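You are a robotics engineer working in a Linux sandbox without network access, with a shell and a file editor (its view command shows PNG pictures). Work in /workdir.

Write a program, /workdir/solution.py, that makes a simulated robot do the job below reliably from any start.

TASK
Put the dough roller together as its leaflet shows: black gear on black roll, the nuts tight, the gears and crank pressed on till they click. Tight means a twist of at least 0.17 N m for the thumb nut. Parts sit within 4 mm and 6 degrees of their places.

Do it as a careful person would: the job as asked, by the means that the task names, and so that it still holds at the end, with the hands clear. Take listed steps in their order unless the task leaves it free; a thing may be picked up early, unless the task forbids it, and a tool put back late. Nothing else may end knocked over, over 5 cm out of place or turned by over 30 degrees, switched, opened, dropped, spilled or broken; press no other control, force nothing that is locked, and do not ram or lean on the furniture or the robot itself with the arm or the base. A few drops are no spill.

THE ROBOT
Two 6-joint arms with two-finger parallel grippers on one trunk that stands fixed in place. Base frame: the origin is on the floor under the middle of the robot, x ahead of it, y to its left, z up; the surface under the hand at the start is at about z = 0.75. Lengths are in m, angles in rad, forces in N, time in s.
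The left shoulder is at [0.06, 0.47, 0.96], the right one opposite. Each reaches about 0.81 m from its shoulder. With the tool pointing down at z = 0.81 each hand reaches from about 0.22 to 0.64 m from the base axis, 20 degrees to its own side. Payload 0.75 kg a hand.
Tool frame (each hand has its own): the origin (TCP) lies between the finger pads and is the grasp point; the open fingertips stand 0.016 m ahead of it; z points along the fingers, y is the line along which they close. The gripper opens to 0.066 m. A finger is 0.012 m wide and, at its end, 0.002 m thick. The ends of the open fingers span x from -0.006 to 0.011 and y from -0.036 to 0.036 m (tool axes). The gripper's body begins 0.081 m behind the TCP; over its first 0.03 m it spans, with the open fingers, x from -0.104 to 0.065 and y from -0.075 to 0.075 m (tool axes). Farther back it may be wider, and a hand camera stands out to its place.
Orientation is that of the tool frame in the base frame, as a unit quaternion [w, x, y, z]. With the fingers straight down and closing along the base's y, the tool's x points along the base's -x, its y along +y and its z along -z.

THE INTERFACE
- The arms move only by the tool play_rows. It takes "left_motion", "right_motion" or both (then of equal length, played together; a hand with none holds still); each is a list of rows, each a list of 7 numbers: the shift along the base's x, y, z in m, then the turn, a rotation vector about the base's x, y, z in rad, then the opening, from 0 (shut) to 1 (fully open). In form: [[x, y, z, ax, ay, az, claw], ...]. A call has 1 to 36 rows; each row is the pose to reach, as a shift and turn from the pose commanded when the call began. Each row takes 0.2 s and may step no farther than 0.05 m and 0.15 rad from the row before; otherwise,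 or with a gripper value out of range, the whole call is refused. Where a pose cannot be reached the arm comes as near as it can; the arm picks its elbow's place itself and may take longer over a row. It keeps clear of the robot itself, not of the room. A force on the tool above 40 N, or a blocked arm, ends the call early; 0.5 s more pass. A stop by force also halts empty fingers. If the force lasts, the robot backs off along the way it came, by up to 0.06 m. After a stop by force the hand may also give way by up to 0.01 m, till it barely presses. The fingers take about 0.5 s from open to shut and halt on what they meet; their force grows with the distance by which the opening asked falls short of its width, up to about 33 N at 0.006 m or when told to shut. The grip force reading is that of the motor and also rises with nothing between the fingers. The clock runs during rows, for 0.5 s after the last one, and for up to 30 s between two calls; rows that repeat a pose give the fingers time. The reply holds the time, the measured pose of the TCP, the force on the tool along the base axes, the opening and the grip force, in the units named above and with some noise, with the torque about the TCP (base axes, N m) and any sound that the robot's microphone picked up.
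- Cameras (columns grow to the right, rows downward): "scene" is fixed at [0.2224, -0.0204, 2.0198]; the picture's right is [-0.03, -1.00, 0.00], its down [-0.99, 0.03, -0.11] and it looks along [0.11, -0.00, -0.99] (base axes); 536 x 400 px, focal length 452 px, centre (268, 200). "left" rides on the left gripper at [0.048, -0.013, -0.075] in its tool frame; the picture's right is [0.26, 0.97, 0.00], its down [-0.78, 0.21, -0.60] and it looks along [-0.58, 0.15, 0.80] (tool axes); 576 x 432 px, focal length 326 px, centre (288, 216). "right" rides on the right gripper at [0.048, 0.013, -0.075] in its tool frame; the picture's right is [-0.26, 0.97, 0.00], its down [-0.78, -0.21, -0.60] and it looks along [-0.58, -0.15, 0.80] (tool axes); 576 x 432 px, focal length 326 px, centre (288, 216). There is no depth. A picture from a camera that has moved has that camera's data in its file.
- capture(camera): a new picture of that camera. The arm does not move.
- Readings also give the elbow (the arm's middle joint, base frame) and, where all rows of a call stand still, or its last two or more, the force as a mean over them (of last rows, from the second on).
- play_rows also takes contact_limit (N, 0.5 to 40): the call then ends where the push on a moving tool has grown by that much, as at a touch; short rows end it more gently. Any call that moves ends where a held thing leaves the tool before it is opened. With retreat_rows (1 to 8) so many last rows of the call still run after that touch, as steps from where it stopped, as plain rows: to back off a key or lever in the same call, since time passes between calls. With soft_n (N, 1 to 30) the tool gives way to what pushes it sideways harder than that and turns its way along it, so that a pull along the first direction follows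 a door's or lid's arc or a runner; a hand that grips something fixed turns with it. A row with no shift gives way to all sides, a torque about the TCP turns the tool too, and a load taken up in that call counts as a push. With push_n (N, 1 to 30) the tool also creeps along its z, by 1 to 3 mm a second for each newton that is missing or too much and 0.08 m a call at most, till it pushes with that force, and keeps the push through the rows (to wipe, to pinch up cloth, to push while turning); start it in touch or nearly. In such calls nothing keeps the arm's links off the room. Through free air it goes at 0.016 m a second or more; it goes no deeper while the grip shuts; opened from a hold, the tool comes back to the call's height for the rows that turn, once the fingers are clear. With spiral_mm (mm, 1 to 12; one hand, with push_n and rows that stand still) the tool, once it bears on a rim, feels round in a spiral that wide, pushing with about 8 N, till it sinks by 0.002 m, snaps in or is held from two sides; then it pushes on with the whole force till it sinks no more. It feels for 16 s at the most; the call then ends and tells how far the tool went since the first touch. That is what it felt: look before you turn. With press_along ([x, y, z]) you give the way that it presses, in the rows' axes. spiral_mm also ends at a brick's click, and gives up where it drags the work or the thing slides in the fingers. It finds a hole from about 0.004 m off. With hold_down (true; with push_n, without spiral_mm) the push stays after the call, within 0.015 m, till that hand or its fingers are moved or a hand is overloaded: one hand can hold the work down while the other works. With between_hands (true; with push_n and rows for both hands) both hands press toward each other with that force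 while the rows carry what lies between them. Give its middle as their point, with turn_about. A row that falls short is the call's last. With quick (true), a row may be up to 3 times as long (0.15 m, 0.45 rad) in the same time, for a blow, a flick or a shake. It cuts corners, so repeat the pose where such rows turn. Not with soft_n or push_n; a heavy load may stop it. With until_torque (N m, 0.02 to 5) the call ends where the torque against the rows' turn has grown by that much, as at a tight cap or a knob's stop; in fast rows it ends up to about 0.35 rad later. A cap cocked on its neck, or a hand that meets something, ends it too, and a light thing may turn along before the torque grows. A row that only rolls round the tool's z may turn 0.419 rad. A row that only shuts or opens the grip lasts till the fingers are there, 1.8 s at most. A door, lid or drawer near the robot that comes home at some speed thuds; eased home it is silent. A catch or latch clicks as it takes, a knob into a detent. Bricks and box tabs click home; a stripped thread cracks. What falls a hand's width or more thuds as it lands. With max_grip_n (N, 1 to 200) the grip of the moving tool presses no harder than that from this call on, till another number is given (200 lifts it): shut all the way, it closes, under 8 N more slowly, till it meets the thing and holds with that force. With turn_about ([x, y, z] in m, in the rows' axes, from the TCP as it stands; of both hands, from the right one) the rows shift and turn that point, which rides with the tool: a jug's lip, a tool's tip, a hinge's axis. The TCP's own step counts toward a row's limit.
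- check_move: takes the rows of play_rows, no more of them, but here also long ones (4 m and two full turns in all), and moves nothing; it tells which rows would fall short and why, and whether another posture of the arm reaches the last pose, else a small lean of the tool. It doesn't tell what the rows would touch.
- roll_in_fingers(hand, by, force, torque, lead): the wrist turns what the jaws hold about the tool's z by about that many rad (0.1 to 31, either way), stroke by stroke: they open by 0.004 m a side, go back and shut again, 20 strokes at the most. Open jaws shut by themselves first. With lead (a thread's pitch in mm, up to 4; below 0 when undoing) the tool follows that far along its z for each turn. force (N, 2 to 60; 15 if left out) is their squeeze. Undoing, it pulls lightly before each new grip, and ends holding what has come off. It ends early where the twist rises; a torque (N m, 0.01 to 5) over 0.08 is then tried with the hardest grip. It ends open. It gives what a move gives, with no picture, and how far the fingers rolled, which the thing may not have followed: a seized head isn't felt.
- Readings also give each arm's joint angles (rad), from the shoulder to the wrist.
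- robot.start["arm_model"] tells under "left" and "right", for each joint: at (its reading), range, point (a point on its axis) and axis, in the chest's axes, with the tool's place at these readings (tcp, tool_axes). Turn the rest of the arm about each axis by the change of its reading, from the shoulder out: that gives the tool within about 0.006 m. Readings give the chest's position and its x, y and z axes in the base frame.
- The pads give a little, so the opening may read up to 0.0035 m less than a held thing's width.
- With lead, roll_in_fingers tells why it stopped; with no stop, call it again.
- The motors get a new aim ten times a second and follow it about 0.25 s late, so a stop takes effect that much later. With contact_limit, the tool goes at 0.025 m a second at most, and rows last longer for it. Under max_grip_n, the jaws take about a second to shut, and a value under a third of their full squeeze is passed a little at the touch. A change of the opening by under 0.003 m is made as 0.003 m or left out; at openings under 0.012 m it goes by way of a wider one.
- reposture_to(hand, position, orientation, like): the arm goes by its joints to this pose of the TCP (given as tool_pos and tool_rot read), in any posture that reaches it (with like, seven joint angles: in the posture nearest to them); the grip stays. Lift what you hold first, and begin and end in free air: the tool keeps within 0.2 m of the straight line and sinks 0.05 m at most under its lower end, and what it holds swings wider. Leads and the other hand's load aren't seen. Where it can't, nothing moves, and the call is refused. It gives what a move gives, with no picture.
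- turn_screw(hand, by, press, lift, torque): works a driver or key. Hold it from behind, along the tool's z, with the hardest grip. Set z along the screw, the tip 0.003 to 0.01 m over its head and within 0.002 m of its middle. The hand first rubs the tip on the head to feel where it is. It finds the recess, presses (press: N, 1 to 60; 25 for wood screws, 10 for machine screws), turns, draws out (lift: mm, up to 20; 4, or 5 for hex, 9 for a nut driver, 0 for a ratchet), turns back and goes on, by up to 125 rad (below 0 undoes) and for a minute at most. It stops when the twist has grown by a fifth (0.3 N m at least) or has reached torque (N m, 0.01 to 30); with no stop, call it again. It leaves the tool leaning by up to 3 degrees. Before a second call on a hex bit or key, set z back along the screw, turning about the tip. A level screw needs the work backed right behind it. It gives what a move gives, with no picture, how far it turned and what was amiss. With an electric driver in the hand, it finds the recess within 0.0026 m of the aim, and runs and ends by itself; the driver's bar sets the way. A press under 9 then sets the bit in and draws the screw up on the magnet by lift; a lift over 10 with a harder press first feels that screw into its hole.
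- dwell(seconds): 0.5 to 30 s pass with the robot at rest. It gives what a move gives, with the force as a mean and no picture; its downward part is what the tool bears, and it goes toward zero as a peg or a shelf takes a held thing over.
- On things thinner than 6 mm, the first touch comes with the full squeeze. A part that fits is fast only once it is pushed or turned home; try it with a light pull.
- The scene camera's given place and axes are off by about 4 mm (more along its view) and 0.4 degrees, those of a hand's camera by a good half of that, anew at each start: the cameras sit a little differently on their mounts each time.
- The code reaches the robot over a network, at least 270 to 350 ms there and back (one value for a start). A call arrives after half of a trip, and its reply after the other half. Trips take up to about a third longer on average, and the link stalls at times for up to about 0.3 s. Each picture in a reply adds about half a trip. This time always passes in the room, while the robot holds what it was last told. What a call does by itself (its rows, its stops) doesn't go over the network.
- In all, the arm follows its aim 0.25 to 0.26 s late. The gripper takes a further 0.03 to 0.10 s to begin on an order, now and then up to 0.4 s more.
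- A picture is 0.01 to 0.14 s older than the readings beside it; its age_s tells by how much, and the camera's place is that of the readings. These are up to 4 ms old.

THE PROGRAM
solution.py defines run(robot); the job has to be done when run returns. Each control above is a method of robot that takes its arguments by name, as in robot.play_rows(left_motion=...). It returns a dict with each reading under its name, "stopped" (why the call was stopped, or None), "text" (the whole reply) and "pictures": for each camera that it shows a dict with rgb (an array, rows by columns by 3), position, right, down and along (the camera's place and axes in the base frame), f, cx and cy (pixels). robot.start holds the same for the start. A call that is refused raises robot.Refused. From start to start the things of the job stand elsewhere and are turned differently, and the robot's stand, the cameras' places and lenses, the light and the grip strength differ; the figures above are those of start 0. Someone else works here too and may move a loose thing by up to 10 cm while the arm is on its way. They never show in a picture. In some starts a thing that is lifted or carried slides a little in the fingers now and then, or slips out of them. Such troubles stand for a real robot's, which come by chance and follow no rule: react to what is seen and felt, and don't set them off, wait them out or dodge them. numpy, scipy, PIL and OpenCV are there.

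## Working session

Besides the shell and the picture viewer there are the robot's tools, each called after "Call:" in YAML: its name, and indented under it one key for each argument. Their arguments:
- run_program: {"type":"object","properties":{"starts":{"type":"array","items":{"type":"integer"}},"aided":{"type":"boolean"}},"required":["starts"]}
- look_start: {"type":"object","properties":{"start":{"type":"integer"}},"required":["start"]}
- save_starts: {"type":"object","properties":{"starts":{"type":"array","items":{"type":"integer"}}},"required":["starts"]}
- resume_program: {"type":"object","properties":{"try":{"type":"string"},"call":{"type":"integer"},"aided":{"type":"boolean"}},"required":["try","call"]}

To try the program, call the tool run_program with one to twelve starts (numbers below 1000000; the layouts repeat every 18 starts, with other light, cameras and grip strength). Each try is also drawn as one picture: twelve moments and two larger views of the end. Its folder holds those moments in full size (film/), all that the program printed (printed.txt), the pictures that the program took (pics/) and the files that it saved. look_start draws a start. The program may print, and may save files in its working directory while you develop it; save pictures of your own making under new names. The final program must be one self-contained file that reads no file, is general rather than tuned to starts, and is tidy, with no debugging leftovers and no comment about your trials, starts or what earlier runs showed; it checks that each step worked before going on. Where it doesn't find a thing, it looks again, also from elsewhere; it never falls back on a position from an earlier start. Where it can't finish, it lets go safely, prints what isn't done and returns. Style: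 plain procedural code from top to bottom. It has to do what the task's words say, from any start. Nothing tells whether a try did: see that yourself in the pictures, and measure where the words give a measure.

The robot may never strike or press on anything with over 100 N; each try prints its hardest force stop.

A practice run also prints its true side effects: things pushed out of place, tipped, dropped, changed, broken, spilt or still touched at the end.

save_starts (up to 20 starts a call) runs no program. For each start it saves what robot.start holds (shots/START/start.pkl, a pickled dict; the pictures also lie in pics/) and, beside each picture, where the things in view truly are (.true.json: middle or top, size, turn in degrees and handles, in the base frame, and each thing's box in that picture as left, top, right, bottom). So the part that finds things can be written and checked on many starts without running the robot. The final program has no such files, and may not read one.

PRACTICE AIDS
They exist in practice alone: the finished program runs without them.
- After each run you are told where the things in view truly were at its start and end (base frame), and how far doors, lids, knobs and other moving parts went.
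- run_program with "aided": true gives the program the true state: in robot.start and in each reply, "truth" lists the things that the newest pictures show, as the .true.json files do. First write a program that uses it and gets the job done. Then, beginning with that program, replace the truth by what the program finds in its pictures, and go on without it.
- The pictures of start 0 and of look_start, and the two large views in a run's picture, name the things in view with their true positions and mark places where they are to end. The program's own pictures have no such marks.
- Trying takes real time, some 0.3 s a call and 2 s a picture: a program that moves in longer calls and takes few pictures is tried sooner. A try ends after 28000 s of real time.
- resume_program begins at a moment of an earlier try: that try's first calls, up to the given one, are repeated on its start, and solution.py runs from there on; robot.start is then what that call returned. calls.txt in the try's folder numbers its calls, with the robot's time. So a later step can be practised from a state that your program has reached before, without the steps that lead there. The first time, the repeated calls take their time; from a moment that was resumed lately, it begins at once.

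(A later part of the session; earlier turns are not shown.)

```bash
cd /workdir && cat src/10_geom.py src/20_parts.py
```

```text
import numpy as np
import cv2
from scipy.spatial import cKDTree
from scipy.spatial.transform import Rotation

MM = 0.001
EX, EY, EZ = np.eye(3)


# ---------------------------------------------------------------- poses (4 x 4 matrices)

def turn(vector):
    return cv2.Rodrigues(np.array(vector, float))[0]


def turn_vector(R):
    return Rotation.from_matrix(R).as_rotvec()


def pose(p=(0, 0, 0), R=np.eye(3)):
    T = np.eye(4)
    T[:3, :3], T[:3, 3] = R, p
    return T


def inv(T):
    return pose(-T[:3, :3].T @ T[:3, 3], T[:3, :3].T)


def apply(T, points):
    return np.asarray(points) @ T[:3, :3].T + T[:3, 3]


def shifted(T, shift):
    return pose(T[:3, 3] + shift, T[:3, :3])


def nudged(T, step, about=None):
    """T shifted by step[:3] and turned by step[3:] (base axes) about a point, by default its origin."""
    about = T[:3, 3] if about is None else about
    R = turn(step[3:])
    return pose(about + step[:3] + R @ (T[:3, 3] - about), R @ T[:3, :3])


def difference(A, B):
    """The step that nudges B into A."""
    return np.r_[A[:3, 3] - B[:3, 3], turn_vector(A[:3, :3] @ B[:3, :3].T)]


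def norm(v):
    return np.linalg.norm(v, axis=-1)


def unit(v):
    v = np.asarray(v, float)
    return v / np.maximum(norm(v), 1e-12)[..., None]


# ---------------------------------------------------------------- shapes: unions of convex solids, drawn in mm

def prism(axis, outline, start, end, end_outline=None):
    """A convex outline, given in the two other coordinates, drawn out along an axis."""
    ends = (outline, start), (outline if end_outline is None else end_outline, end)
    return np.array([np.insert(np.array(o, float), axis, level, axis=1) for o, level in ends]) * MM


def box(x0, x1, y0, y1, z0, z1):
    return prism(2, [(x0, y0), (x1, y0), (x1, y1), (x0, y1)], z0, z1)


def circle(radius, centre=(0, 0), sides=24):
    a = (np.arange(sides) + 0.5) * 2 * np.pi / sides
    return np.c_[np.cos(a), np.sin(a)] * radius * (1 + (np.pi / sides) ** 2 / 3) + centre


def rod(axis, radius, start, end, centre=(0, 0), end_radius=None, sides=24):
    return prism(axis, circle(radius, centre, sides), start, end, circle(end_radius or radius, centre, sides))


def mirrored(solids, *axes):
    for axis in axes:
        solids = solids + [s * (1 - 2 * np.eye(3)[axis]) for s in solids]
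    return solids


def faces_of(solid):
    """Outward planes (normal, offset) of a solid: its sides, then its two ends."""
    A, B = solid
    normals = np.cross(np.roll(A, -1, 0) - A + np.roll(B, -1, 0) - B, B - A)
    ends = [np.cross(E - E.mean(0), np.roll(E, -1, 0) - E.mean(0)).sum(0) for E in solid]
    normals, points = unit(np.vstack([normals * 1e6, np.array(ends) * 1e6])), np.vstack([A, A[0], B[0]])
    normals *= np.sign(np.sum(normals * (points - solid.mean((0, 1))), 1))[:, None]
    return np.c_[normals, np.sum(normals * points, 1)]


def depth_outside(shape, points):
    """About how far points (in the shape's own axes) lie outside it; negative inside."""
    heights = points @ shape['planes'][:, :3].T - shape['planes'][:, 3]
    return np.maximum.reduceat(heights, shape['starts'], axis=1).min(1)


def make_shape(solids, spacing, holes=(), colours='steel'):
    """Planes, visible edge samples and surface samples of a union of solids.

    holes are (axis, radius, level, centre, facing): round openings that only show as outlines."""
    faces = [faces_of(s) for s in solids]
    colours = [colours] * len(solids) if isinstance(colours, str) else colours
    shape = dict(solids=solids, planes=np.vstack(faces), starts=np.cumsum([0] + [len(f) for f in faces[:-1]]))
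    edges, skin = [], []
    for index, (solid, planes) in enumerate(zip(solids, faces)):
        n, corners = solid.shape[1], solid.reshape(-1, 3)
        for i in range(n):
            j = (i + 1) % n
            for a, b, f, g in ((i, j, i, n), (n + i, n + j, i, n + 1), (j, n + j, i, j)):
                length = norm(corners[b] - corners[a]) / (spacing * MM)
                count = int(length + (i * 0.618) % 1)
                for t in (np.arange(count) + 0.5) / max(count, 1):
                    edges.append(np.r_[corners[a] + t * (corners[b] - corners[a]), unit(corners[b] - corners[a]),
                                       planes[f, :3], planes[g, :3], index, a, b, t])
            skin += [np.r_[p, planes[i, :3], index] for p in spread(corners[[i, j, n + j, n + i]], spacing)]
        for end in (0, 1):
            skin += [np.r_[p, planes[n + end, :3], index] for p in spread(solid[end], spacing)]
    edges, skin = np.array(edges), np.array(skin)
    u = edges[:, 6:9]
    v = np.cross(edges[:, 3:6], u)
    around = [edges[:, :3] + 0.3 * MM * (np.cos(a) * u + np.sin(a) * v) for a in (np.arange(24) + 0.3) * np.pi / 12]
    filled = np.sum([depth_outside(shape, p) < 0 for p in around], 0)
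    smooth = np.sum(edges[:, 6:9] * edges[:, 9:12], 1) > 0.85
    keep = np.where(smooth, filled <= 12, (filled != 12) & (filled < 23))
    edges = np.c_[edges, np.where(smooth, 0, np.where(filled < 12, 1, 2))][keep]
    for axis, radius, level, centre, facing in holes:
        rim = rod(axis, radius, level, level, centre, sides=max(10, int(9 * radius / spacing)))[0]
        for p, t in zip(rim, unit(np.roll(rim, -1, 0) - np.roll(rim, 1, 0))):
            edges = np.vstack([edges, np.r_[p, t, np.tile(np.eye(3)[axis] * facing, 2), -1, 0, 0, 0, 1]])
    skin = skin[depth_outside(shape, skin[:, :3] + 0.2 * MM * skin[:, 3:6]) > 0]
    corners = np.vstack([s.reshape(-1, 3) for s in solids])
    shape.update(edge=edges[:, :3], tangent=edges[:, 3:6], sides=edges[:, 6:12].reshape(-1, 2, 3), kind=edges[:, 16],
                 source=edges[:, 12:16], skin=skin[:, :3], normal=skin[:, 3:6], corners=corners,
                 colour=np.array(colours)[skin[:, 6].astype(int)], middle=(corners.min(0) + corners.max(0)) / 2)
    shape['radius'] = norm(corners - shape['middle']).max()
    return shape


def spread(polygon, spacing):
    """Evenly spread points in a convex polygon."""
    a, b, c = polygon[0], polygon[1:-1], polygon[2:]
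    areas = np.cumsum(norm(np.cross(b - a, c - a))) / 2
    count = int(areas[-1] / (1.5 * spacing * MM) ** 2 + (polygon.sum() * 7919) % 1)
    k = np.arange(count) + 0.5
    share = k / max(count, 1) * areas[-1]
    which = np.searchsorted(areas, share)
    before = np.r_[0, areas][which]
    r, s = np.sqrt((k * 0.618034) % 1)[:, None], ((share - before) / (areas[which] - before + 1e-15))[:, None]
    return a + r * ((1 - s) * b[which] + s * c[which] - a)


def hidden(shape, points, eye):
    """Whether the shape stands between each point and the eye (all in the shape's own axes)."""
    normals = shape['planes'][:, :3].T.astype(np.float32)
    rays = (eye - points).astype(np.float32) @ normals
    room = shape['planes'][:, 3].astype(np.float32) - 0.2 * MM - points.astype(np.float32) @ normals
    t = room / np.where(np.abs(rays) < 1e-9, 1e-9, rays)
    enter = np.maximum.reduceat(np.where(rays < -1e-9, t, 0), shape['starts'], axis=1)
    leave = np.minimum.reduceat(np.where(rays >= -1e-9, t, 1), shape['starts'], axis=1)
    return (np.maximum(enter, 0) < np.minimum(leave, 1)).any(1)


def visible_edges(shape, eye):
    """Indices of the edge samples seen from the eye, and which of them lie on an outline."""
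    facing = np.einsum('nkj,nj->nk', shape['sides'], unit(eye - shape['edge'])) > 0
    outline = (facing[:, 0] != facing[:, 1]) & (shape['kind'] < 2)
    index = np.flatnonzero(outline | ((shape['kind'] > 0) & facing.any(1)))
    index = index[~hidden(shape, shape['edge'][index], eye)]
    return index, outline[index]


# ---------------------------------------------------------------- what the things look like
# All parts are drawn in the frame's axes: x along the rolls toward the gears, y toward the idler roll, z up.

TABLE_Z = 0.75
BOARD_Z = 0.758
KINDS = {}
TABLE = dict(near=0.2, right=-0.56, depth=0.8, length=1.2)


def define(name, solids, colours, spacing, holes=(), rests=(EZ,), tilts=(), yaw_step=10, round_about=None, twofold=False):
    """rests: which way is up when the thing lies still; tilts: by how many degrees it may lean from there."""
    KINDS[name] = dict(make_shape(solids, spacing, holes, colours), name=name, rests=unit(rests), tilts=tilts,
                       yaw_step=yaw_step, round_about=round_about, twofold=twofold, probes={},
                       tint=colours if isinstance(colours, str) else colours[0])


def define_frame():
    teal = [box(-125, 125, -75, 75, 0.5, 11.5), box(116.2, 119.3, -30, 30, 12, 18),
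            prism(0, [(-35, 12), (35, 12), (35, 19), (32.4, 26), (-32.4, 26), (-35, 19)], 86.7, 111)]
    teal += mirrored([box(62.2, 78, -55, 55, 12, 66), box(49, 52.6, -50, 50, 12, 16)], 0)
    teal += mirrored([box(-40, 40, 63.4, 67, 12, 15), box(-108, -78, 34, 39, 12, 24)], 1)
    teal += mirrored([prism(0, [(30.2, 66), (55, 66), (55, 92), (31.9, 92), (30.2, 90.3)], 62.2, 78),
                      box(56, 62.2, 40.2, 52.1, 56.4, 86), box(49.3, 56, 43.7, 48.5, 56.4, 60.5),
                      prism(0, [(40.2, 56.4), (43.7, 56.4), (43.7, 85), (41.7, 88), (40.2, 88)], 49.3, 56),
                      prism(0, [(52.1, 56.4), (48.5, 56.4), (48.5, 85), (50.6, 88), (52.1, 88)], 49.3, 56)], 0, 1)
    studs = mirrored([rod(2, 3, 92, 113.7, (70.1, 44.1), sides=12)], 0, 1)
    define('frame', teal + studs, ['teal'] * len(teal) + ['steel'] * 4, 3.5, yaw_step=4)


def define_parts():
    def ring(inset):
        return np.array([(1, -1), (1, 1), (-1, 1), (-1, -1)]) * (47 - inset, 62 - inset)
    walls = [prism(2, np.vstack([ring(3.8)[[k - 1, k]], ring(4.6)[[k, k - 1]]]), 1, 17, np.vstack([ring(0.8)[[k - 1, k]], ring(1.6)[[k, k - 1]]]))
             for k in range(4)]
    rims = mirrored([rod(0, 1, -45, 45, (61, 17), sides=12)], 1) + mirrored([rod(1, 1, -60, 60, (46, 17), sides=12)], 0)
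    define('tray', [prism(2, ring(3.8), 0, 1)] + walls + rims, 'steel', 3, tilts=(8, 16), yaw_step=6, twofold=True)

    lugs = [prism(0, [(-10.1, 13), (10.1, 13), (10.1, 24.7), (8.8, 26), (-8.8, 26), (-10.1, 24.7)], -11.5, 11.5)]
    lugs += mirrored([prism(0, [(21, 13), (29.6, 13), (29.6, 26), (22.3, 26), (21, 24.7)], -11.5, 11.5)], 1)
    define('block', [box(-11.5, 11.5, -29.6, 29.6, 0, 13)] + lugs + mirrored([box(8.6, 11.5, 29.6, 35, 0, 26)], 0, 1),
           'yellow', 1.5, rests=(EZ, EX, -EZ), tilts=(13, 26), twofold=True)

    for name, colour, end in (('drive roll', 'steel', 137.5), ('idler roll', 'black', 109.5)):
        define(name, [rod(0, 15, -56, 56), rod(0, 5, -81.7, end - 1.3), rod(0, 7.3, 84.5, 87), rod(0, 5, end - 1.3, end, end_radius=3.7),
                      rod(0, 5, -81.7, -83, end_radius=3.7)], [colour] + ['steel'] * 4, 2.5, tilts=(8,), yaw_step=4, round_about=EX)

    define('bar', [box(-8, 8, -55, 55, 0, 8), box(-6, 6, -20, 20, 8, 20)], 'teal', 1.5, rests=(EZ, EX, -EZ), tilts=(10, 20),
           holes=[(2, 3.5, z, (0, y), facing) for y in (-44.1, 44.1) for z, facing in ((0, -1), (8, 1))], yaw_step=7.5, twofold=True)

    define('nut', [rod(2, 11.9, 5, 17, sides=8), rod(2, 8, 0, 5)], 'black', 1, holes=[(2, 3.3, 17, (0, 0), 1), (2, 3.3, 0, (0, 0), -1)],
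           rests=(EZ, EX, -EZ), tilts=(20, 40), yaw_step=15, round_about=EZ)

    for colour, radius in (('white', 17.45), ('black', 17.2)):
        define(colour + ' gear', [rod(0, radius, 0, 12), rod(0, radius - 6.95, 12, 24.2)], colour, 1.2, rests=(EZ, EX, -EX), tilts=(20,),
               holes=[(0, 5.2, 24.2, (0, 0), 1), (0, 5.2, 0, (0, 0), -1)], round_about=EX)

    cover = [box(-15.7, 15.7, -39, 39, 94, 96.5), box(-9, 11, -5.7, 5.7, 96.5, 113), box(13.2, 15.7, -36.5, -23.3, 0, 94),
             box(13.2, 15.7, -8.2, 36.5, 0, 94), box(13.2, 15.7, -23.3, -8.2, 79.5, 94)]
    define('cover', cover + mirrored([box(-15.7, 15.7, 36.5, 39, 0, 94)], 1), 'red', 2.5, rests=(EZ, EX, -EX, EY, -EY), tilts=(12,))

    define('crank', [rod(0, 9.6, 10.5, 54, (0, -52)), rod(0, 9.9, 0, 20.5), box(5, 9.5, -7, 7, -58, 0)], ['black', 'steel', 'steel'], 1.5,
           holes=[(0, 5.2, 20.5, (0, 0), 1), (0, 5.2, 0, (0, 0), -1)], rests=(EY, -EY), tilts=(12, 24))

    plate = [box(-55, 55, -1.9, 1.9, 0, 28.6)]
    define('guard', plate + [box(-50, 50, -1.9, 1.9, 28.6, 52), box(-50, 50, -1.9, 26, 52, 56)], 'yellow', 2.5,
           rests=((0, -52, 24), EY, -EZ, EZ), tilts=(12, 24))

    slope = [(-25.2, 42.7), (31.3, 72.2)]
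    rails = mirrored([prism(0, slope + [(31.3, 86.4), (-25.2, 56.9)], 50.2, 52.7)], 0)
    define('chute', plate + [box(-50, 50, -1.8, 1.8, 28.6, 56.5), prism(0, slope + [(31.3, 75.2), (-25.2, 45.7)], -50.2, 50.2)] + rails,
           'steel', 2.5, rests=((0, -72.2, 29.5), (0, 42.7, 23.4), (0, 29.5, -56.5), EZ), tilts=(12, 24))


def define_surroundings():
    racks = [box(x - 9, x + 9, y0, y1, 8, 31.6) for x in (-46.3, 45.7) for y0, y1 in ((10.7, 32.7), (37.7, 117.7), (122.7, 145.2))]
    racks += [box(x - 5.1, x + 5.1, y0, y1, 8, top) for x in (-97.2, 44.5) for y0, y1, top in
              ((-144.3, -131.5, 33.6), (-131.5, -119.7, 23.5), (-119.7, -69.5, 33.6), (-69.5, -57.7, 23.5), (-57.7, -44.9, 33.6))]
    define('rack board', [box(-118.6, 118.6, -159, 159, 0, 8)] + racks, 'wood', 4, yaw_step=2)
    cradles = [box(x, x + 12, y, y + 4, 8, 20) for x in (69, 129) for y in (-27, 13)]
    define('gear board', [box(-169.2, 169.2, -164.1, 164.1, 0, 8)] + cradles, 'wood', 5, yaw_step=2)
    define('leaflet', [prism(0, [(0, 0), (175, 0), (151, 264.5)], -211.7, 211.7)], 'white', 8, yaw_step=2)


def define_fingers():
    def section(x0, x1, y0, y1):
        return [(x0, y0), (x1, y0), (x1, y1), (x0, y1)]
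    tip, waist, root = section(-1.7, 8.1, 0, 1.64), section(-20.9, 16.9, 5.4, 24.3), section(-32, 28, 6, 30)
    define('finger', [prism(2, waist, -30, 16.6, tip), prism(2, root, -58, -30, waist)], 'black', 1.5)


define_frame()
define_parts()
define_surroundings()
define_fingers()
```

```bash
cd /workdir && cat src/30_kinematics.py src/55_clearance.py src/60_moving.py
```

```text
# ---------------------------------------------------------------- the arms' geometry

LOW = np.array([-3.054, -1.815, 0.196, -3.054, -1.832, -3.054])
HIGH = np.array([3.054, 1.2217, 3.106, 3.054, 2.199, 3.054])
LINKS = np.array([[0, 0, 0], [0.0595, 0, 0.3], [0, 0, 0.2], [0, 0, 0.1], [0, 0, 0.1048], [0, 0, 0.095]])
# Spread of what is calibrated: joint offsets, bending under load, play in the gears, and the tool's seat.
CALIBRATION_SPREAD = np.r_[[0.03] * 6, 0.003, 0.003, 0.005, 0.02, 0.02, 0.02, [0.005] * 6, [0.0007] * 3, [0.004] * 3]
ARMS = {}


def turns(axis, angles):
    """Turns about one of the coordinate axes, for an array of angles."""
    R = np.zeros(np.shape(angles) + (3, 3))
    i, j = (axis + 1) % 3, (axis + 2) % 3
    R[..., axis, axis] = 1
    R[..., i, i] = R[..., j, j] = np.cos(angles)
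    R[..., j, i] = np.sin(angles)
    R[..., i, j] = -R[..., j, i]
    return R


def poses(p, R):
    T = np.zeros(np.broadcast_shapes(np.shape(p)[:-1], np.shape(R)[:-2]) + (4, 4))
    T[..., :3, :3], T[..., :3, 3], T[..., 3, 3] = R, p, 1
    return T


def chain(arm, q):
    """The flange pose and the joints' places and axes, for joint angles of any array shape."""
    p, R, places, axes = np.zeros(q.shape[:-1] + (3,)) + arm['shoulder'], np.eye(3), [], []
    for j, axis in enumerate((2, 1, 1, 2, 1, 2)):
        sign = arm['side'] if axis == 2 else 1
        R = R @ turns(axis, sign * q[..., j])
        places.append(p)
        axes.append(sign * R[..., axis])
        p = p + R @ LINKS[j]
    return poses(p, R), np.stack(places, -2), np.stack(axes, -2)


def gravity_load(arm, q):
    """The torque that the arm's weight puts on each joint."""
    T, P, A = chain(arm, q)
    masses = ((0.8, 0.35 * P[..., 1, :] + 0.65 * P[..., 2, :]), (0.3, P[..., 2:4, :].mean(-2)), (0.4, P[..., 3:5, :].mean(-2)),
              (0.1, P[..., 4:6, :].mean(-2)), (0.6, T[..., :3, :] @ (-0.01, 0, -0.11, 1)))
    load = np.zeros(q.shape)
    for last, (mass, centre) in enumerate(masses, 1):
        load += (np.arange(6) <= last) * np.sum(A * np.cross(centre[..., None, :] - P, -9.81 * mass * EZ), -1)
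    return load


def joint_error(arm, q):
    """True joint angles less their readings."""
    x, load = arm['calibration'], gravity_load(arm, q)
    return x[:6] + x[6:12] * load + x[12:18] * np.tanh(load / 0.05)


def tool_seat(arm):
    return pose(arm['calibration'][18:21], turn(arm['calibration'][21:]))


def tool_pose(arm, q):
    """Where the tool truly is at these joint readings."""
    return chain(arm, q + joint_error(arm, q))[0] @ tool_seat(arm)


def postures(arm, tools):
    """Joint readings for tool poses, with the wrist bent either way: (n, 2, 6); NaN where out of reach."""
    T = np.reshape(tools, (-1, 4, 4)) @ inv(tool_seat(arm))
    wrist = T[:, :3, 3] - 0.1998 * T[:, :3, 2] - arm['shoulder']
    upper, fore, kink = np.hypot(0.0595, 0.3), 0.3, np.arctan2(0.0595, 0.3)
    cosine = (norm(wrist) ** 2 - upper ** 2 - fore ** 2) / (2 * upper * fore)
    bend = np.arccos(np.clip(cosine, -1, 1))
    yaw = np.arctan2(wrist[:, 1], wrist[:, 0])
    lift = np.arctan2(norm(wrist[:, :2]), wrist[:, 2]) - np.arctan2(fore * np.sin(bend), upper + fore * np.cos(bend)) - kink
    M = np.swapaxes(turns(2, yaw) @ turns(1, lift + bend + kink), 1, 2) @ T[:, :3, :3]
    s = arm['side']
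    q = np.stack([np.c_[s * yaw, lift, bend + kink, s * np.arctan2(k * M[:, 1, 2], k * M[:, 0, 2]),
                        k * np.arccos(np.clip(M[:, 2, 2], -1, 1)), s * np.arctan2(k * M[:, 2, 1], -k * M[:, 2, 0])] for k in (1, -1)], 1)
    q = q - joint_error(arm, q - joint_error(arm, q))
    q[(cosine > 0.995)[:, None] | np.any((q < LOW + 0.05) | (q > HIGH - (0.05, 0.012, 0.05, 0.05, 0.05, 0.05)), -1)] = np.nan
    return q


def jacobian(arm, q, point):
    """How a point that rides on the tool shifts and turns with each joint."""
    _, P, A = chain(arm, q)
    return np.c_[np.cross(A, point - P), A].T


def joints_at(arm, q, flange, spreads):
    """Joint readings, which come rounded, sharpened by the reading of the flange's pose."""
    T = chain(arm, q)[0]
    J = jacobian(arm, q, T[:3, 3]) / spreads[1:, None]
    return q + np.linalg.solve(J.T @ J + np.eye(6) / spreads[0] ** 2, J.T @ (difference(flange, T) / spreads[1:]))


def camera_as_given(picture):
    u, _, v = np.linalg.svd(np.array([picture['right'], picture['down'], picture['along']]).T)
    return pose(picture['position'], u @ v)


def take_readings(reply):
    for hand, arm in ARMS.items():
        w, x, y, z = reply[hand + '_tool_rot']
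        flange = pose(reply[hand + '_tool_pos'], Rotation.from_quat([x, y, z, w]).as_matrix())
        q = np.delete(reply[hand + '_joint angles'], 2)
        arm.update(q=joints_at(arm, q, flange, np.array([5e-4] + [5e-5] * 3 + [1e-3] * 3)), width=reply[hand + '_gripper_width'])


def set_up_arms(start):
    for hand, s in (('left', -1), ('right', 1)):
        u, _, v = np.linalg.svd([[-0.2565 * s, -0.7754, -0.577], [0.9665, -0.2055 * s, -0.1533 * s], [0, -0.597, 0.8022]])
        ARMS[hand] = dict(hand=hand, side=s, shoulder=np.array([0.06, -0.47 * s, 0.96]), calibration=np.zeros(24),
                          mount=pose((0.0476, 0.0128 * s, -0.0745), u @ v), held=None, aim=None, claw=1.0, trim=np.zeros((2, 6)))
    take_readings(start)
    for hand, arm in ARMS.items():
        arm['given mount'] = inv(chain(arm, arm['q'])[0]) @ camera_as_given(start['pictures'][hand])


# ---------------------------------------------------------------- keeping clear of things

TIP = 0.0166
OPEN = 0.066
# A finger's section at some places along the tool's z: z, x from, x to, y from, y to (y counted from half the opening).
FINGER = np.array([(-81, -21, 21, 3, 24), (-58.1, -21, 21, 3, 24), (-58, -32, 28, 6, 30), (-45, -32, 28, 6, 30),
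                   (-30, -20.9, 16.9, 5.4, 24.3), (16.6, -1.7, 8.1, 0, 1.64)]) * MM
BODY = np.array([[(-42, -75, -110), (25, 75, -81)], [(25, -36, -110), (66, 36, -72)], [(-104, -35, -152), (40, 35, -98)],
                 [(-34, -34, -215), (34, 34, -110)]]) * MM


def hand_points(width):
    """Points on the fingers (the first 48) and on the gripper's body, in tool axes."""
    fingers = [(x, s * (y + width / 2), row[0]) for row in FINGER[::-1] for s in (1, -1) for x in row[1:3] for y in row[3:]]
    shares = np.indices((3, 3, 2)).reshape(3, -1).T / (2, 2, 1)
    return np.vstack([fingers] + [low + shares * (high - low) for low, high in BODY])


def hand_gap(points, width):
    """About how far each point (tool axes) lies from the gripper. The body counts as a little bigger than it is."""
    x, y, z = points[..., 0], np.abs(points[..., 1]) - width / 2, points[..., 2]
    x0, x1, y0, y1 = (np.interp(z, FINGER[:, 0], FINGER[:, k]) for k in range(1, 5))
    gap = np.maximum.reduce([0.93 * (x0 - x), 0.97 * (x - x1), y0 - y, 0.9 * (y - y1), z - TIP, FINGER[0, 0] - z])
    for low, high in BODY:
        gap = np.minimum(gap, np.maximum(low - points, points - high).max(-1) - 0.003)
    return gap


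def room_gap(points):
    """How far points lie from the table, the boards, the wall, the leaflet and the robot's own platform."""
    gap = np.minimum.reduce([points[..., 2] - floor_under(points), points[..., 1] - TABLE['right'] - 0.002,
                             np.maximum(points[..., 0] - 0.19, points[..., 2] - 0.845)])
    for thing in things_named('leaflet'):
        gap = np.minimum(gap, depth_outside(thing['shape'], apply(inv(thing['T']), points).reshape(-1, 3)).reshape(gap.shape) - 0.012)
    return gap


def cloud_of(shape):
    """Points about 3 mm apart on a shape, without the flat top of a board."""
    if 'cloud' not in shape:
        points = np.vstack([shape['edge'], shape['skin']])
        points = points[points[:, 2] > {'rack board': 8.1 * MM, 'gear board': 8.1 * MM, 'frame': 11.6 * MM}.get(shape['name'], -1)]
        shape['cloud'] = points[np.unique(np.floor(points / 0.003), axis=0, return_index=True)[1]]
    return shape['cloud']


def obstacles(*ignored):
    """Points on all things that stand or lie on the table."""
    return np.vstack([np.zeros((1, 3))] + [apply(thing['T'], cloud_of(thing['shape'])) for thing in THINGS if thing['state'] != 'held'
                                           and thing['shape']['name'] != 'leaflet' and all(thing is not other for other in ignored)])


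def other_arm(arm):
    return ARMS['left' if arm['hand'] == 'right' else 'right']


def nearby(cloud, points, margin):
    return cloud[np.all((cloud > points.min(0) - margin) & (cloud < points.max(0) + margin), 1)]


def hand_room(tools, width, cloud, enough=0.03):
    """The least gap between the gripper and the things round it, at each tool pose. The fingertips may come closest."""
    placed = hand_points(width) @ np.swapaxes(tools[:, :3, :3], 1, 2) + tools[:, None, :3, 3]
    gaps = (room_gap(placed) + np.r_[[0.003] * 8, [0] * 40, [-0.004] * 72]).min(1)
    for k in range(len(tools) if len(cloud) else 0):
        gaps[k] = min(gaps[k], hand_gap(apply(inv(tools[k]), nearby(cloud, placed[k], enough)), width).min(initial=enough))
    return gaps


def arm_room(arm, qs, alone=False):
    """The least gap between the arm's links and the room or the robot itself, at each posture."""
    balls, radii = arm_balls(arm, qs + joint_error(arm, qs))
    gaps = (room_gap(balls[:, 3:14]) - radii[3:14]).min(1)
    own = np.maximum(norm(balls[:, 13:, :2] - arm['shoulder'][:2]) - 0.11, balls[:, 13:, 2] - 1.02) - radii[13:]
    gaps = np.minimum(gaps, own.min(1))
    if not alone:
        other = other_arm(arm)
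        theirs = arm_balls(other, other['q'] + joint_error(other, other['q']))[0]
        gaps = np.minimum(gaps, (norm(balls[:, :, None] - theirs) - radii - radii[:, None]).min((1, 2)))
    return gaps


def clearance(arm, qs, width, cloud):
    """The least gap at each posture between the arm, with what it holds, and all else. A load has to stay over the table."""
    qs, load = np.reshape(qs, (-1, 6)), other_arm(arm)['held']
    tools = tool_pose(arm, qs)
    if load:
        cloud = np.vstack([cloud, apply(load['T'], cloud_of(load['shape']))])
    gaps = np.minimum(hand_room(tools, width, cloud), arm_room(arm, qs))
    if arm['held']:
        shape = arm['held']['shape']
        for k, T in enumerate(tools @ arm['held']['in hand']):
            corners = apply(T, shape['corners'])
            gaps[k] = min(gaps[k], room_gap(corners).min(), apply(T, shape['middle'])[0] - TABLE['near'] + 0.01,
                          depth_outside(shape, apply(inv(T), nearby(cloud, corners, 0.03)[::3])).min(initial=0.03))
    return gaps


def joint_line(a, b, step=0.06):
    return a + np.linspace(0, 1, int(np.abs((b - a) * (1, 1, 1, 0.6, 0.6, 0.4)).max() / step) + 2)[:, None] * (b - a)


def route(arm, goal, width):
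    """Corners of a way through free air, by joints, from where the arm is to the goal; None if there is none."""
    cloud, start = obstacles(), arm['q']
    ends = clearance(arm, [start, goal], width, cloud) - 0.002

    def is_free(a, b):
        qs = joint_line(a, b)
        needed = np.minimum(0.022, np.min(ends + 0.04 * norm((qs[:, None] - [start, goal])[..., :5]), 1))
        return all(np.all(clearance(arm, qs[k::4], width, cloud) > needed[k::4]) for k in (2, 0, 1, 3) if k < len(qs))
    if is_free(start, goal):
        return [goal]
    rng = np.random.default_rng(0)
    raised = np.array([0, -1, 0.3, 0, 0.3, 0])
    for amount in (0.15, 0.3, 0.5):
        for corners in ([(start + goal) / 2 + amount * raised], [start + amount * raised, goal + amount * raised]):
            corners = list(np.clip(corners, LOW + 0.15, HIGH - 0.08)) + [goal]
            if all(is_free(a, b) for a, b in zip([start] + corners, corners)):
                return corners
    trees = [[start]], [[goal]]
    for attempt in range(150):
        mine, theirs = trees[attempt % 2], trees[1 - attempt % 2]
        branch = mine[rng.integers(len(mine))]
        corner = np.clip(branch[-1] + rng.uniform(0, 0.4) * raised + rng.normal(0, rng.uniform(0.05, 0.5), 6), LOW + 0.15, HIGH - 0.08)
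        if is_free(branch[-1], corner):
            mine.append(branch + [corner])
            for other in sorted(theirs, key=lambda b: norm(b[-1] - corner))[:2]:
                if is_free(corner, other[-1]):
                    way = mine[-1] + other[::-1]
                    return (way[::-1] if attempt % 2 else way)[1:]
    return None


# ---------------------------------------------------------------- moving the arms
# The joints sag under load and stick within a band of friction. Each move aims past its goal by both, and ends with the
# aim back in the middle of the band, so that the arm stays put. What is still missing is learnt as it goes.

SAG = np.array([0, 3.5, 2.2, 12.6, 3.9, 3.4]) * 1e-3
BAND = np.array([2.6, 11, 4, 2.3, 2.6, 2.2]) * 1e-3
BAND_PER_LOAD = np.array([0, 1.23, 0.72, 0.6, 1.5, 0]) * 1e-3
LINK = {}
SOUNDS = []


class Setback(Exception):
    """Something did not go as planned; the step is to be tried again."""


def call(control, **arguments):
    reply = getattr(LINK['robot'], control)(**arguments)
    take_readings(reply)
    SOUNDS.extend(line for line in reply['text'].split('heard:')[1:])
    return reply


def look(camera):
    return make_view(camera, LINK['robot'].capture(camera=camera)['pictures'][camera])


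def tool_of(arm):
    return tool_pose(arm, arm['q'])


def resting_aim(arm, q):
    return q - SAG * gravity_load(arm, q) + arm['trim'].mean(0)


def reposture(arm, aim):
    """Sends the arm by its joints, which also makes its commanded pose known. Returns whether it agreed to go."""
    T = chain(arm, aim)[0]
    x, y, z, w = Rotation.from_matrix(T[:3, :3]).as_quat().tolist()
    try:
        reply = call('reposture_to', hand=arm['hand'], position=T[:3, 3].tolist(), orientation=[w, x, y, z], like=np.insert(aim, 2, 0).tolist())
    except LINK['robot'].Refused:
        return False
    arm['aim'] = None if reply['stopped'] else aim
    if reply['stopped']:
        raise Setback(f"stopped: {reply['stopped']}")
    return True


def take_aim(arm):
    """Makes sure that the arm's commanded pose is known; failing all else, it is taken to be where the arm rests."""
    if arm['aim'] is None and not reposture(arm, resting_aim(arm, arm['q'])):
        arm['aim'] = resting_aim(arm, arm['q'])


def play(aims, **options):
    """Plays lists of joint aims, one list of equal length for each hand that is to move."""
    for hand in aims:
        take_aim(ARMS[hand])
    hands = list(aims)
    both = np.stack([np.vstack([ARMS[hand]['aim'], aims[hand]]) for hand in hands], 1)
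    flanges = np.stack([chain(ARMS[hand], both[:, k])[0] for k, hand in enumerate(hands)], 1)
    rows = []
    for k in range(1, len(both)):
        steps = np.array([difference(a, b) for a, b in zip(flanges[k], flanges[k - 1])])
        pieces = int(max(norm(steps[:, :3]).max() / 0.045, norm(steps[:, 3:]).max() / 0.14)) + 1
        rows += list(np.linspace(both[k - 1], both[k], pieces + 1)[1:])
    for first in range(0, len(rows), 36):
        motions = {}
        for k, hand in enumerate(hands):
            arm, part = ARMS[hand], np.array(rows[first:first + 36])[:, k]
            origin = chain(arm, arm['aim'])[0]
            motions[hand + '_motion'] = [difference(T, origin).tolist() + [arm['claw']] for T in chain(arm, part)[0]]
            arm['aim'] = part[-1]
        reply = call('play_rows', **motions, **options)
        if reply['stopped'] or 'short' in reply['text']:
            for hand in hands:
                ARMS[hand]['aim'] = None
            break
    return reply


def aims_along(arm, qs, hold=2, rest=True):
    """The aims that take the joints through these angles, and the way that each joint goes last."""
    qs = np.reshape(qs, (-1, 6))
    steps = np.diff(np.vstack([arm['q'], qs]), axis=0)
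    ways = np.clip(steps * np.sqrt(len(qs)) / 0.0008, -1, 1)
    band = BAND + BAND_PER_LOAD * np.abs(gravity_load(arm, qs)) + (arm['trim'][1] - arm['trim'][0]) / 2
    aims = resting_aim(arm, qs) + 0.9 * ways * band
    return np.vstack([aims] + [aims[-1]] * hold + [resting_aim(arm, qs[-1])] * rest), ways[-1]


def follow(arm, qs, learning=0.0, hold=2, **options):
    """Moves through some postures, one a row."""
    aims, ways = aims_along(arm, qs, hold)
    reply = play({arm['hand']: aims}, **options)
    if reply['stopped']:
        raise Setback(f"stopped: {reply['stopped']}")
    missing = np.clip(np.reshape(qs, (-1, 6))[-1] - arm['q'], -0.008, 0.008)
    arm['trim'] = np.clip(arm['trim'] + learning * missing * np.array([np.clip(-ways, 0, 1), np.clip(ways, 0, 1)]) ** 2, -0.02, 0.02)
    return reply


def nearest_posture(arm, tool, like):
    options = postures(arm, tool)[0]
    distances = np.nan_to_num(np.abs(options - like).max(1), nan=9)
    if distances.min() > 0.9:
        raise Setback('out of reach')
    return options[distances.argmin()]


def straight(arm, tool, step, start=None):
    """Postures along the straight way to a tool pose."""
    q = arm['q'] if start is None else start
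    origin = tool_pose(arm, q)
    change, qs = difference(tool, origin), []
    count = int(max(norm(change[:3]), 0.15 * norm(change[3:])) / step) + 1
    for share in np.arange(1, count + 1) / count:
        q = nearest_posture(arm, nudged(origin, change * share), q)
        qs.append(q)
    return np.array(qs)


def miss(arm, tool):
    gap = difference(tool, tool_of(arm))
    return max(norm(gap[:3]), 0.08 * norm(gap[3:]))


def glide(arm, tool, step=0.012, within=None):
    """Moves the tool straight through free air and, if asked, corrects till it is within so much of the pose."""
    follow(arm, straight(arm, tool, step), 0.3)
    for _ in range(4):
        if within is None or miss(arm, tool) < within:
            break
        follow(arm, straight(arm, tool, step), 0.5)


def line_up(arm, tool, point, way, size, within=0.4 * MM):
    """Corrects the tool's pose so that a point riding on it lies true across the way. The light joints, which step more
    finely than the shoulder and the elbow, do it alone where they can."""
    along = np.outer(way, way)
    weights = np.block([[np.eye(3) - 0.8 * along, 0 * along], [0 * along, size * (0.35 * np.eye(3) + 0.65 * along)]])
    for attempt in range(8):
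        now = tool_of(arm)
        gap = weights @ lever(now[:3, 3], point) @ difference(tool, now)
        if norm(gap) < within * (1 + 0.1 * attempt):
            break
        for joints in ([0, 3, 4, 5], range(6)):
            J, step = (weights @ jacobian(arm, arm['q'], point))[:, joints], np.zeros(6)
            step[joints] = np.linalg.solve(J.T @ J + 1e-4 * np.eye(len(joints)), J.T @ gap)
            if norm(gap - J @ step[joints]) < 0.8 * within:
                break
        follow(arm, arm['q'] + step, 0.4)
    note('  line_up', attempt, round(norm(gap) * 1000, 2))  #dev


def run_along(arm, corners):
    """Plays a way between postures in rows, with a gentle start and end. Returns whether the arm got there."""
    qs = np.vstack([joint_line(a, b, 0.02)[1:] for a, b in zip([arm['q']] + corners, corners)])
    tools = chain(arm, np.vstack([arm['q'], qs]))[0]
    lengths = np.maximum.reduce([norm(np.diff(tools[:, :3, 3], axis=0)) / 0.036, np.abs(np.diff(np.vstack([arm['q'], qs]), axis=0)).max(1) / 0.14,
                                 np.linalg.norm(np.diff(tools[:, :3, :3], axis=0), axis=(1, 2)) / 0.18])
    progress = np.cumsum(lengths / np.clip(np.minimum(np.cumsum(lengths), np.cumsum(lengths[::-1])[::-1]) / 2 + 0.3, 0, 1))
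    qs = qs[np.unique(np.r_[np.searchsorted(progress, np.arange(1, progress[-1])), len(qs) - 1])]
    stretched = np.abs(qs[:, 4]) < 0.2
    for part in np.split(np.arange(len(qs)), np.flatnonzero(np.diff(stretched)) + 1):
        last = qs[min(part[-1] + stretched[part[0]], len(qs) - 1)]
        if not (stretched[part[0]] and reposture(arm, resting_aim(arm, last))):
            follow(arm, np.vstack([qs[part[:-1]], last]), hold=1)
        if np.abs(arm['q'] - last).max() > 0.06:
            return False
    return True


def travel(arm, goal):
    """Takes the arm through free air to a posture: in rows or, where they fall short, by its joints."""
    arm['trim'] *= 0.7
    for in_rows in (True, False):
        corners = route(arm, goal, max(arm['width'], arm['claw'] * OPEN))
        if corners is None:
            raise Setback('no free way')
        if in_rows and run_along(arm, corners):
            return
    for a, b in zip([arm['q']] + corners, corners):
        if not all(reposture(arm, resting_aim(arm, q)) for q in joint_line(a, b, 0.5)[1:]):
            raise Setback('the arm finds no way')


def spin(arm, angle, **options):
    """Rolls the tool about its own z with the last joint alone."""
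    take_aim(arm)
    axis = chain(arm, arm['aim'])[0][:3, 2]
    rows = [[0, 0, 0] + (axis * a).tolist() + [arm['claw']] for a in np.linspace(0, angle, int(abs(angle) / 0.41) + 2)[1:]]
    reply = call('play_rows', **{arm['hand'] + '_motion': rows}, **options)
    arm['aim'] = None if reply['stopped'] or 'short' in reply['text'] else arm['aim'] + np.eye(6)[5] * angle * arm['side']
    return reply


def set_fingers(arm, width, rows=1, **options):
    arm['claw'] = float(np.clip(width / OPEN, 0, 1))
    take_aim(arm)
    return play({arm['hand']: [arm['aim']] * rows}, **options)


def parking_posture(arm):
    return postures(arm, pose((0.24, -0.44 * arm['side'], 1.1), np.diag([-1.0, 1, -1])))[0, 0]


def park(arm):
    if not arm['held'] and np.abs(arm['q'] - parking_posture(arm)).max() > 0.2:
        travel(arm, parking_posture(arm))
```

```bash
cd /workdir && cat src/70_grasps.py src/72_planning.py
```

```text
# ---------------------------------------------------------------- how the parts are held and where they go

def pinch(point, axis, width, bites=(7,), cost=0.0, slack=6, pad=2.5, towards=None):
    """Two facing spots on a part, in mm. bites: how far the fingertips may reach past them; slack: the room beside each open finger;
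    towards: about where the fingers have to point, if that isn't free."""
    return dict(point=np.array(point) * MM, axis=unit(axis), width=width * MM, bites=np.array(bites) * MM, cost=cost,
                opening=np.clip(width + 2 * slack, 13, 66) * MM, pad=pad * MM, towards=towards)


def across_x(degrees):
    return np.array([0, np.cos(np.radians(degrees)), np.sin(np.radians(degrees))])


ROLL_PINCHES = [pinch((x, 0, 0), EY, 30, (7, 4), abs(x) / 12, 4) for x in (3, -12, 18)]
GEAR_PINCHES = [pinch((19.5, 0, 0), EY, 20.7, (5, 3), 0, 4), pinch((6, 0, 0), EY, 34, (6,), 1.5, 4), pinch((12.1, 0, 0), EX, 24.2, (7,), 2)]
PINCHES = {
    'frame': [pinch((x, y, 82), EY, 24.8, (8,)) for x in (-70.1, 70.1) for y in (-42.6, 42.6)] + [pinch((x, 0, 58), EX, 15.8, (8,), 0.3) for x in (-70.1, 70.1)],
    'tray': [pinch((x, 59.9, 12), across_x(-12.5), 2, (7, 4), abs(x) / 30) for x in (0, -12, 12, -28, 28)]
            + [pinch((44.9, y, 12), across_x(-12.5)[[1, 0, 2]], 2, (7, 4), abs(y) / 30) for y in (0, -30, 30)],
    'block': [pinch((0, 0, 18), EX, 23, (9, 5)), pinch((0, 22, 9), EX, 23, (6,), 1.2), pinch((0, 0, 13), EZ, 26, (7,), 0.5), pinch((0, 25, 13), EZ, 26, (7,), 1.2)]
             + [pinch((x, 0, 22), EY, 59.2, (4, 2), 1.2) for x in (0, 2)],
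    'drive roll': ROLL_PINCHES,
    'idler roll': ROLL_PINCHES,
    'bar': [pinch((0, 0, 15), EX, 12, (4.8, 2.5)), pinch((0, 0, 16), EY, 40, (5, 3), 0.5), pinch((3, 0, 18), EY, 40, (5, 3), 0.7), pinch((0, 0, 10), EZ, 20, (5,), 0.8), pinch((0, 32, 4), EX, 16, (3,), 1.5)],
    'nut': [pinch((0, 0, 11), EY, 24, (7, 4), 0, 5, 0), pinch((0, 0, 8.5), EZ, 17, (6,), 0.8)],
    'white gear': GEAR_PINCHES,
    'black gear': GEAR_PINCHES,
    'cover': [pinch((1, 0, 106), EY, 11.4, (8, 4)), pinch((1, 0, 106), EX, 20, (8, 4), 0.4)]
             + [pinch((-7, y, z), EY, 2.5, (6,), 1.5) for y in (-37.75, 37.75) for z in (4, 50)] + [pinch((0, y, 60), EX, 31.4, (8,), 1.5) for y in (-36, 36)]
             + [pinch((14, y, 55), EY, width, (6,), 1.2, 3) for y, width in ((-31.15, 15.7), (15.4, 47.2))],
    'crank': [pinch((15.5, 0, 0), across_x(a), 19.8, (6, 4), 0, 5) for a in range(0, 180, 15)]
             + [pinch((x, 0, -52), across_x(a), 19.2, (6,), 1.5, 5) for a in range(0, 180, 45) for x in (22, 42)] + [pinch((7.25, 0, -26), EX, 4.5, (4,), 1.5)],
    'guard': [pinch((x, 12, 54), EY, 27.9, (9,), abs(x) / 40) for x in (0, -30, 30)] + [pinch((x, 0, 36), EY, 3.8, (8,), 1) for x in (-42, 42)]
             + [pinch((x, 15, 54), EZ, 4, (5, 2), 0.5 + abs(x) / 60, 4) for x in (0, -44, 44)]
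             + [pinch((x, y, z), across_x(a), width, (0, -1.2), cost + abs(x) / 30, 4, towards=across_x(a - 90)) for x in (0, -20, 20)
                for y, z, a, width, cost in ((1.9, 28, 90, 56, 2.5), (7.35, 27.65, 78, 58, 1.5), (11.5, 27.4, 70, 60.8, 1))],
    'chute': [pinch((x, y, 54.2 + 0.522 * (y + 25.2)), EX, 2.5, (4.5, 2.5), abs(y) / 40) for x in (-51.45, 51.45) for y in (-15, 3, 21)]
             + [pinch((x, 0, 12), EY, 3.6, (7,), 1 + abs(x) / 60) for x in (0, -45, 45)]
             + [pinch((0, y, 44.2 + 0.522 * (y + 25.2)), across_x(117.6), 2.7, (7,), 0.5) for y in (-17, 23)]}


def twins_of(shape):
    """The turns that leave a shape looking the same."""
    if shape['round_about'] is not None:
        return poses(np.zeros(3), turns(int(shape['round_about'].argmax()), np.radians(np.arange(0, 360, 15))))
    return poses(np.zeros(3), turns(2, np.radians([0, 180] if shape['twofold'] else [0])))


def grasps_of(shape):
    """All grasps in which the gripper fits round a shape; 'tools' holds the tool's pose in the shape's axes for each twin."""
    if 'grasps' not in shape:
        shape['grasps'], points, known = [], np.vstack([shape['edge'], shape['skin'][::2]]), set()
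        for spot in PINCHES[shape['name']]:
            x = EX if abs(spot['axis'][0]) < 0.9 else EY
            spins = np.c_[x, spot['axis'], np.cross(x, spot['axis'])] @ turns(1, np.radians(np.arange(0, 360, 15)))
            spins = spins if spot['towards'] is None else spins[spins[:, :, 2] @ spot['towards'] > 0.95]
            for R in np.vstack([spins, spins * (-1, -1, 1)]):
                for rank, bite in enumerate(spot['bites']):
                    tools = twins_of(shape) @ pose(spot['point'] - R @ (spot['pad'], 0, TIP - bite), R)
                    keys = {tuple(np.round(tool.ravel() * 2000 + 0.123)) for tool in tools}
                    if not keys & known:
                        known |= keys
                        held = apply(inv(tools[0]), points)
                        if hand_gap(held, spot['width']).min() > -0.0007 and hand_gap(np.vstack([held, held[::3] + 0.015 * EZ]), spot['opening']).min() > 0.0012:
                            shape['grasps'].append(dict(spot, tools=tools, cost=spot['cost'] + 0.3 * rank))
    return shape['grasps']


def seat(name, place, entry, way=-EZ):
    """A part's place in the frame's axes, the way it goes in and how far before its place it first meets something (mm)."""
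    return dict(name=name, T=pose(np.array(place) * MM), entry=entry * MM, way=way, thing=None, done=False)


STEPS = ([seat('tray', (0, 0, 11.5), 77)] + [seat('block', (x, 0, 66), 26) for x in (-70.1, 70.1)]
         + [seat('idler roll', (0, 15.5, 84), 20), seat('drive roll', (0, -15.5, 84), 20)] + [seat('bar', (x, 0, 92), 22) for x in (-70.1, 70.1)]
         + [seat('nut', (x, y, 100), 14) for x, y in ((70.1, 44.1), (-70.1, -44.1), (-70.1, 44.1), (70.1, -44.1))]
         + [seat('black gear', (87, 15.5, 84), 22.5, -EX), seat('white gear', (87, -15.5, 84), 50.5, -EX), seat('cover', (98.6, 0, 11.5), 106),
            seat('crank', (117, -15.5, 84), 20.5, -EX), seat('guard', (0, -46.1, 60.5), 27.5), seat('chute', (0, 46.1, 60.5), 27.5)])


def frame_pose():
    return things_named('frame')[0]['T']


# ---------------------------------------------------------------- planning who carries a part, and by way of where

HANDS = ('left', 'right')
STAND_OFF = 0.045
HOP_COST = 3.0
STANDS = {'drive roll': (), 'idler roll': (), 'white gear': (EX, -EX), 'black gear': (EX, -EX), 'block': (EZ, EX, EY), 'nut': (EZ, EX),
          'bar': (EZ, EX), 'cover': (EZ, EX, -EX), 'guard': KINDS['guard']['rests'][:1], 'chute': KINDS['chute']['rests'][:2]}


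def backed(tool, distance):
    return shifted(tool, -distance * tool[:3, 2])


def posture_cost(q):
    """Postures are poor with the elbow stretched, the wrist straight or a joint near its end."""
    ends = np.minimum(q - LOW, HIGH - q)[..., 3:].min(-1)
    cost = (8 * np.maximum(0.8 - q[..., 2], 0) ** 2 + 10 * np.maximum(0.6 - np.abs(q[..., 4]), 0) ** 2 + 20 * np.maximum(0.35 - ends, 0) ** 2
            + 100 * np.maximum(q[..., 1] - HIGH[1] + 0.12, 0) ** 2 + 0.3 * (np.abs(q[..., 3]) > 1.9))
    return np.where((q[..., 2] > 0.45) & (np.abs(q[..., 4]) > 0.22) & (ends > 0.1), cost, np.inf)


def lean_cost(tools, way):
    return 0.8 * (1 - tools[..., :3, 2] @ unit(way))


def stance(arm, tool, grasp, way, cloud, stand_off=STAND_OFF):
    """The cost and posture of holding a part that comes or leaves along the way, with room for the open hand to come and go."""
    tools = np.array([tool, backed(tool, stand_off / 3), backed(tool, stand_off), shifted(tool, -way / 2), shifted(tool, -way)])
    gap = hand_room(tools[:1], grasp['opening'], cloud, 0.006)[0]
    if gap < 0.0008:
        return np.inf, None
    qs = postures(arm, tools)
    costs = np.where(np.abs(qs - qs[0]).max((0, 2)) < 0.8, posture_cost(qs[0]), np.inf)
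    costs[~((qs[..., 2] > 0.38) & (qs[..., 4] * np.sign(qs[0, :, 4]) > 0.15)).all(0)] = np.inf
    for k in np.argsort(costs):
        if costs[k] < np.inf and arm_room(arm, qs[:, k], True).min() > 0.008:
            gap = min(gap, hand_room(tools[1:3], grasp['opening'], cloud, 0.006).min(), hand_room(tools[[0, 3, 4]], grasp['width'], cloud, 0.006).min())
            if gap > 0.0008:
                return costs[k] + lean_cost(tool, way) + 0.08 * max(5 - gap / MM, 0) ** 2, qs[0, k]
    return np.inf, None


def site(places, way, grasps, extra=0.0):
    """Some poses of a part, with a first, hopeful cost for each hand, grasp and twin."""
    places, tools = np.reshape(places, (-1, 4, 4)), np.array([grasp['tools'] for grasp in grasps])
    costs = np.full((len(places), 2) + tools.shape[:2], np.inf, np.float32)
    corners = np.c_[hand_points(0.013)[[0, 1, 2, 3, 4, 5, 6, 7] + list(range(48, 84))], np.ones(44)]
    for k, T in enumerate(places):
        placed = T @ tools
        fits = (placed[..., 2, :] @ corners.T).min(-1) > TABLE_Z - 0.003
        for h, hand in enumerate(HANDS):
            near = fits & (norm(placed[..., :3, :] @ (0, 0, -0.2, 1) - ARMS[hand]['shoulder']) < 0.603)
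            if near.any():
                costs[k, h][near] = posture_cost(postures(ARMS[hand], placed[near])).min(1) + lean_cost(placed[near], way)
    extra = np.zeros(len(places)) + extra
    costs += extra[:, None, None, None]
    return dict(places=places, way=way, extra=extra, costs=costs, least=costs.min(3), known={}, stand_off=STAND_OFF)


def free_spots(radius, cloud, keep_out):
    """Flat, free spots for a thing of this size: some near each arm and some that both may reach. Also how tight each is."""
    cells = MAP[::3, ::3].reshape(-1, 3).astype(float)
    ring = cells[:, None] + np.c_[circle(radius + 0.004, sides=8), np.zeros(8)]
    floors = floor_under(ring)
    cells[:, 2] = floors[:, 0]
    freedom = np.minimum(cKDTree(np.vstack([cloud, keep_out])[:, :2]).query(cells[:, :2])[0] - radius, room_gap(cells + 0.1 * EZ) - radius)
    good = (np.ptp(floors, axis=1) == 0) & (cells[:, 2] < BOARD_Z + 0.001) & on_table(cells, radius + 0.012) & (freedom > 0.006)
    good &= room_gap(ring + 0.02 * EZ).min(1) > 0.004
    cells, tightness = cells[good], np.maximum(1 - freedom[good] / 0.05, 0)
    left, right = (norm(cells - ARMS[hand]['shoulder'] * (1, 1, 0) - cells * EZ) for hand in HANDS)
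    chosen = []
    for distance, count in ((np.abs(left - 0.45), 3), (np.abs(right - 0.45), 3), (np.maximum(left, right), 4), (left + right + np.maximum(left - 0.57, 0) * 3, 2),
                            (left + right + np.maximum(right - 0.57, 0) * 3, 2)):
        merits = -distance - 0.08 * tightness ** 2
        for _ in range(count if len(cells) else 0):
            for k in chosen:
                merits[norm(cells - cells[k]) < 0.05] = -np.inf
            chosen += [merits.argmax()] * int(merits.max() > -np.inf)
    return cells[chosen], tightness[chosen]


def staging(shape, grasps, cloud, keep_out=np.zeros((0, 3))):
    """Poses in which a part may be put down for a while."""
    places, extra = [], []
    for up in STANDS.get(shape['name'], shape['rests']):
        corners = (shape['corners'] - shape['middle']) @ upright_turn(up).T
        turning = shape['round_about'] is None or abs(up @ shape['round_about']) < 0.9
        yaws = turns(2, np.radians(np.arange(0, 180 if shape['twofold'] and up[2] > 0.9 else 360, 30 if turning else 360)))
        for spot, tightness in zip(*free_spots(norm(corners[:, :2]).max(), cloud, keep_out)):
            for R in yaws @ upright_turn(up):
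                places.append(pose(spot - corners[:, 2].min() * EZ - R @ shape['middle'], R))
                extra.append(0.3 * tightness)
    return site(places, -0.04 * EZ, grasps, np.array(extra))


def settle(where, k, h, g, grasps, cloud):
    """Checks the best twin of a hopeful entry in full. Returns the cost, the tool's pose and the posture once it has stood the check."""
    twin = where['costs'][k, h, g].argmin()
    if (k, h, g, twin) in where['known']:
        return where['known'][k, h, g, twin]
    tool = where['places'][k] @ grasps[g]['tools'][twin]
    cost, q = stance(ARMS[HANDS[h]], tool, grasps[g], where['way'], nearby(cloud, tool[None, :3, 3], 0.27), where['stand_off'])
    where['known'][k, h, g, twin] = dict(tool=tool, q=q, T=tool @ inv(grasps[g]['tools'][0]), arm=ARMS[HANDS[h]], grasp=grasps[g], place=k)
    where['costs'][k, h, g, twin] = cost + where['extra'][k]
    where['least'][k, h, g] = where['costs'][k, h, g].min()
    return None


def cheapest_way(start, between, goal, grasps, cloud):
    """The cheapest chain of holds from the start to the goal, through up to three places between. Returns its cost and its holds."""
    own = np.array([grasp['cost'] for grasp in grasps], np.float32)
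    for _ in range(3000):
        onward, resting = [goal['least'].min(0, initial=np.inf) + own], []
        for _ in range(3 if between and len(between['places']) else 0):
            resting.append((between['least'] + onward[-1]).min((1, 2)))
            onward.append((between['least'] + resting[-1][:, None, None]).min(0) + own + HOP_COST)
        totals = start['least'][0] + np.array(onward)
        hops, h, g = np.unravel_index(totals.argmin(), totals.shape)
        if totals.min() == np.inf:
            break
        entries = [(start, 0, h, g)]
        for level in range(hops - 1, -1, -1):
            k = (between['least'][:, h, g] + resting[level]).argmin()
            entries.append((between, k, h, g))
            h, g = np.unravel_index((between['least'][k] + onward[level]).argmin(), onward[level].shape)
            entries.append((between, k, h, g))
        entries.append((goal, goal['least'][:, h, g].argmin(), h, g))
        holds = [settle(*entry, grasps, cloud) for entry in entries]
        if all(holds):
            return totals.min(), holds
    return np.inf, None


def seat_site(steps, grasps):
    """Some seats for one kind of part as a goal. The crank may go on turned about its shaft; a nut needs the tool along its stud."""
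    step, places = steps[0], frame_pose() @ np.array([step['T'] for step in steps])
    way = frame_pose()[:3, :3] @ step['way']
    if step['name'] == 'crank':
        angles = np.radians(np.arange(-120, 121, 15))
        return site(places @ poses(np.zeros(3), turns(0, angles)), way * (step['entry'] + 0.015), grasps, 0.5 * np.abs(angles))
    goal = site(places, way * (step['entry'] + 0.015), grasps)
    if step['name'] == 'guard':
        goal['stand_off'] = 0.4 * STAND_OFF
    if step['name'] == 'nut':
        askew = np.array([grasp['tools'][0][2, 2] > -0.99 for grasp in grasps])
        goal['costs'][:, :, askew] = goal['least'][:, :, askew] = np.inf
    return goal


def plan(thing, steps, ignored=()):
    """The first carry toward one of some seats: the holds at its start and end, and the step if the end is that step's seat."""
    grasps, cloud = grasps_of(thing['shape']), obstacles(thing, *ignored)
    start, goal = site(thing['T'], way_out(thing), grasps), seat_site(steps, grasps)
    cost, holds = cheapest_way(start, None, goal, grasps, cloud)
    if cost > HOP_COST + 1.5:
        cost, holds = cheapest_way(start, staging(thing['shape'], grasps, cloud), goal, grasps, cloud)
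    if not holds:
        return dict(cost=np.inf)
    return dict(cost=cost, start=holds[0], end=holds[1], step=steps[holds[1]['place'] % len(steps)] if len(holds) == 2 else None)


def way_out(thing):
    """The way along which a part came to where it is: back along it the part comes free."""
    return thing.get('way', -0.045 * EZ)
```

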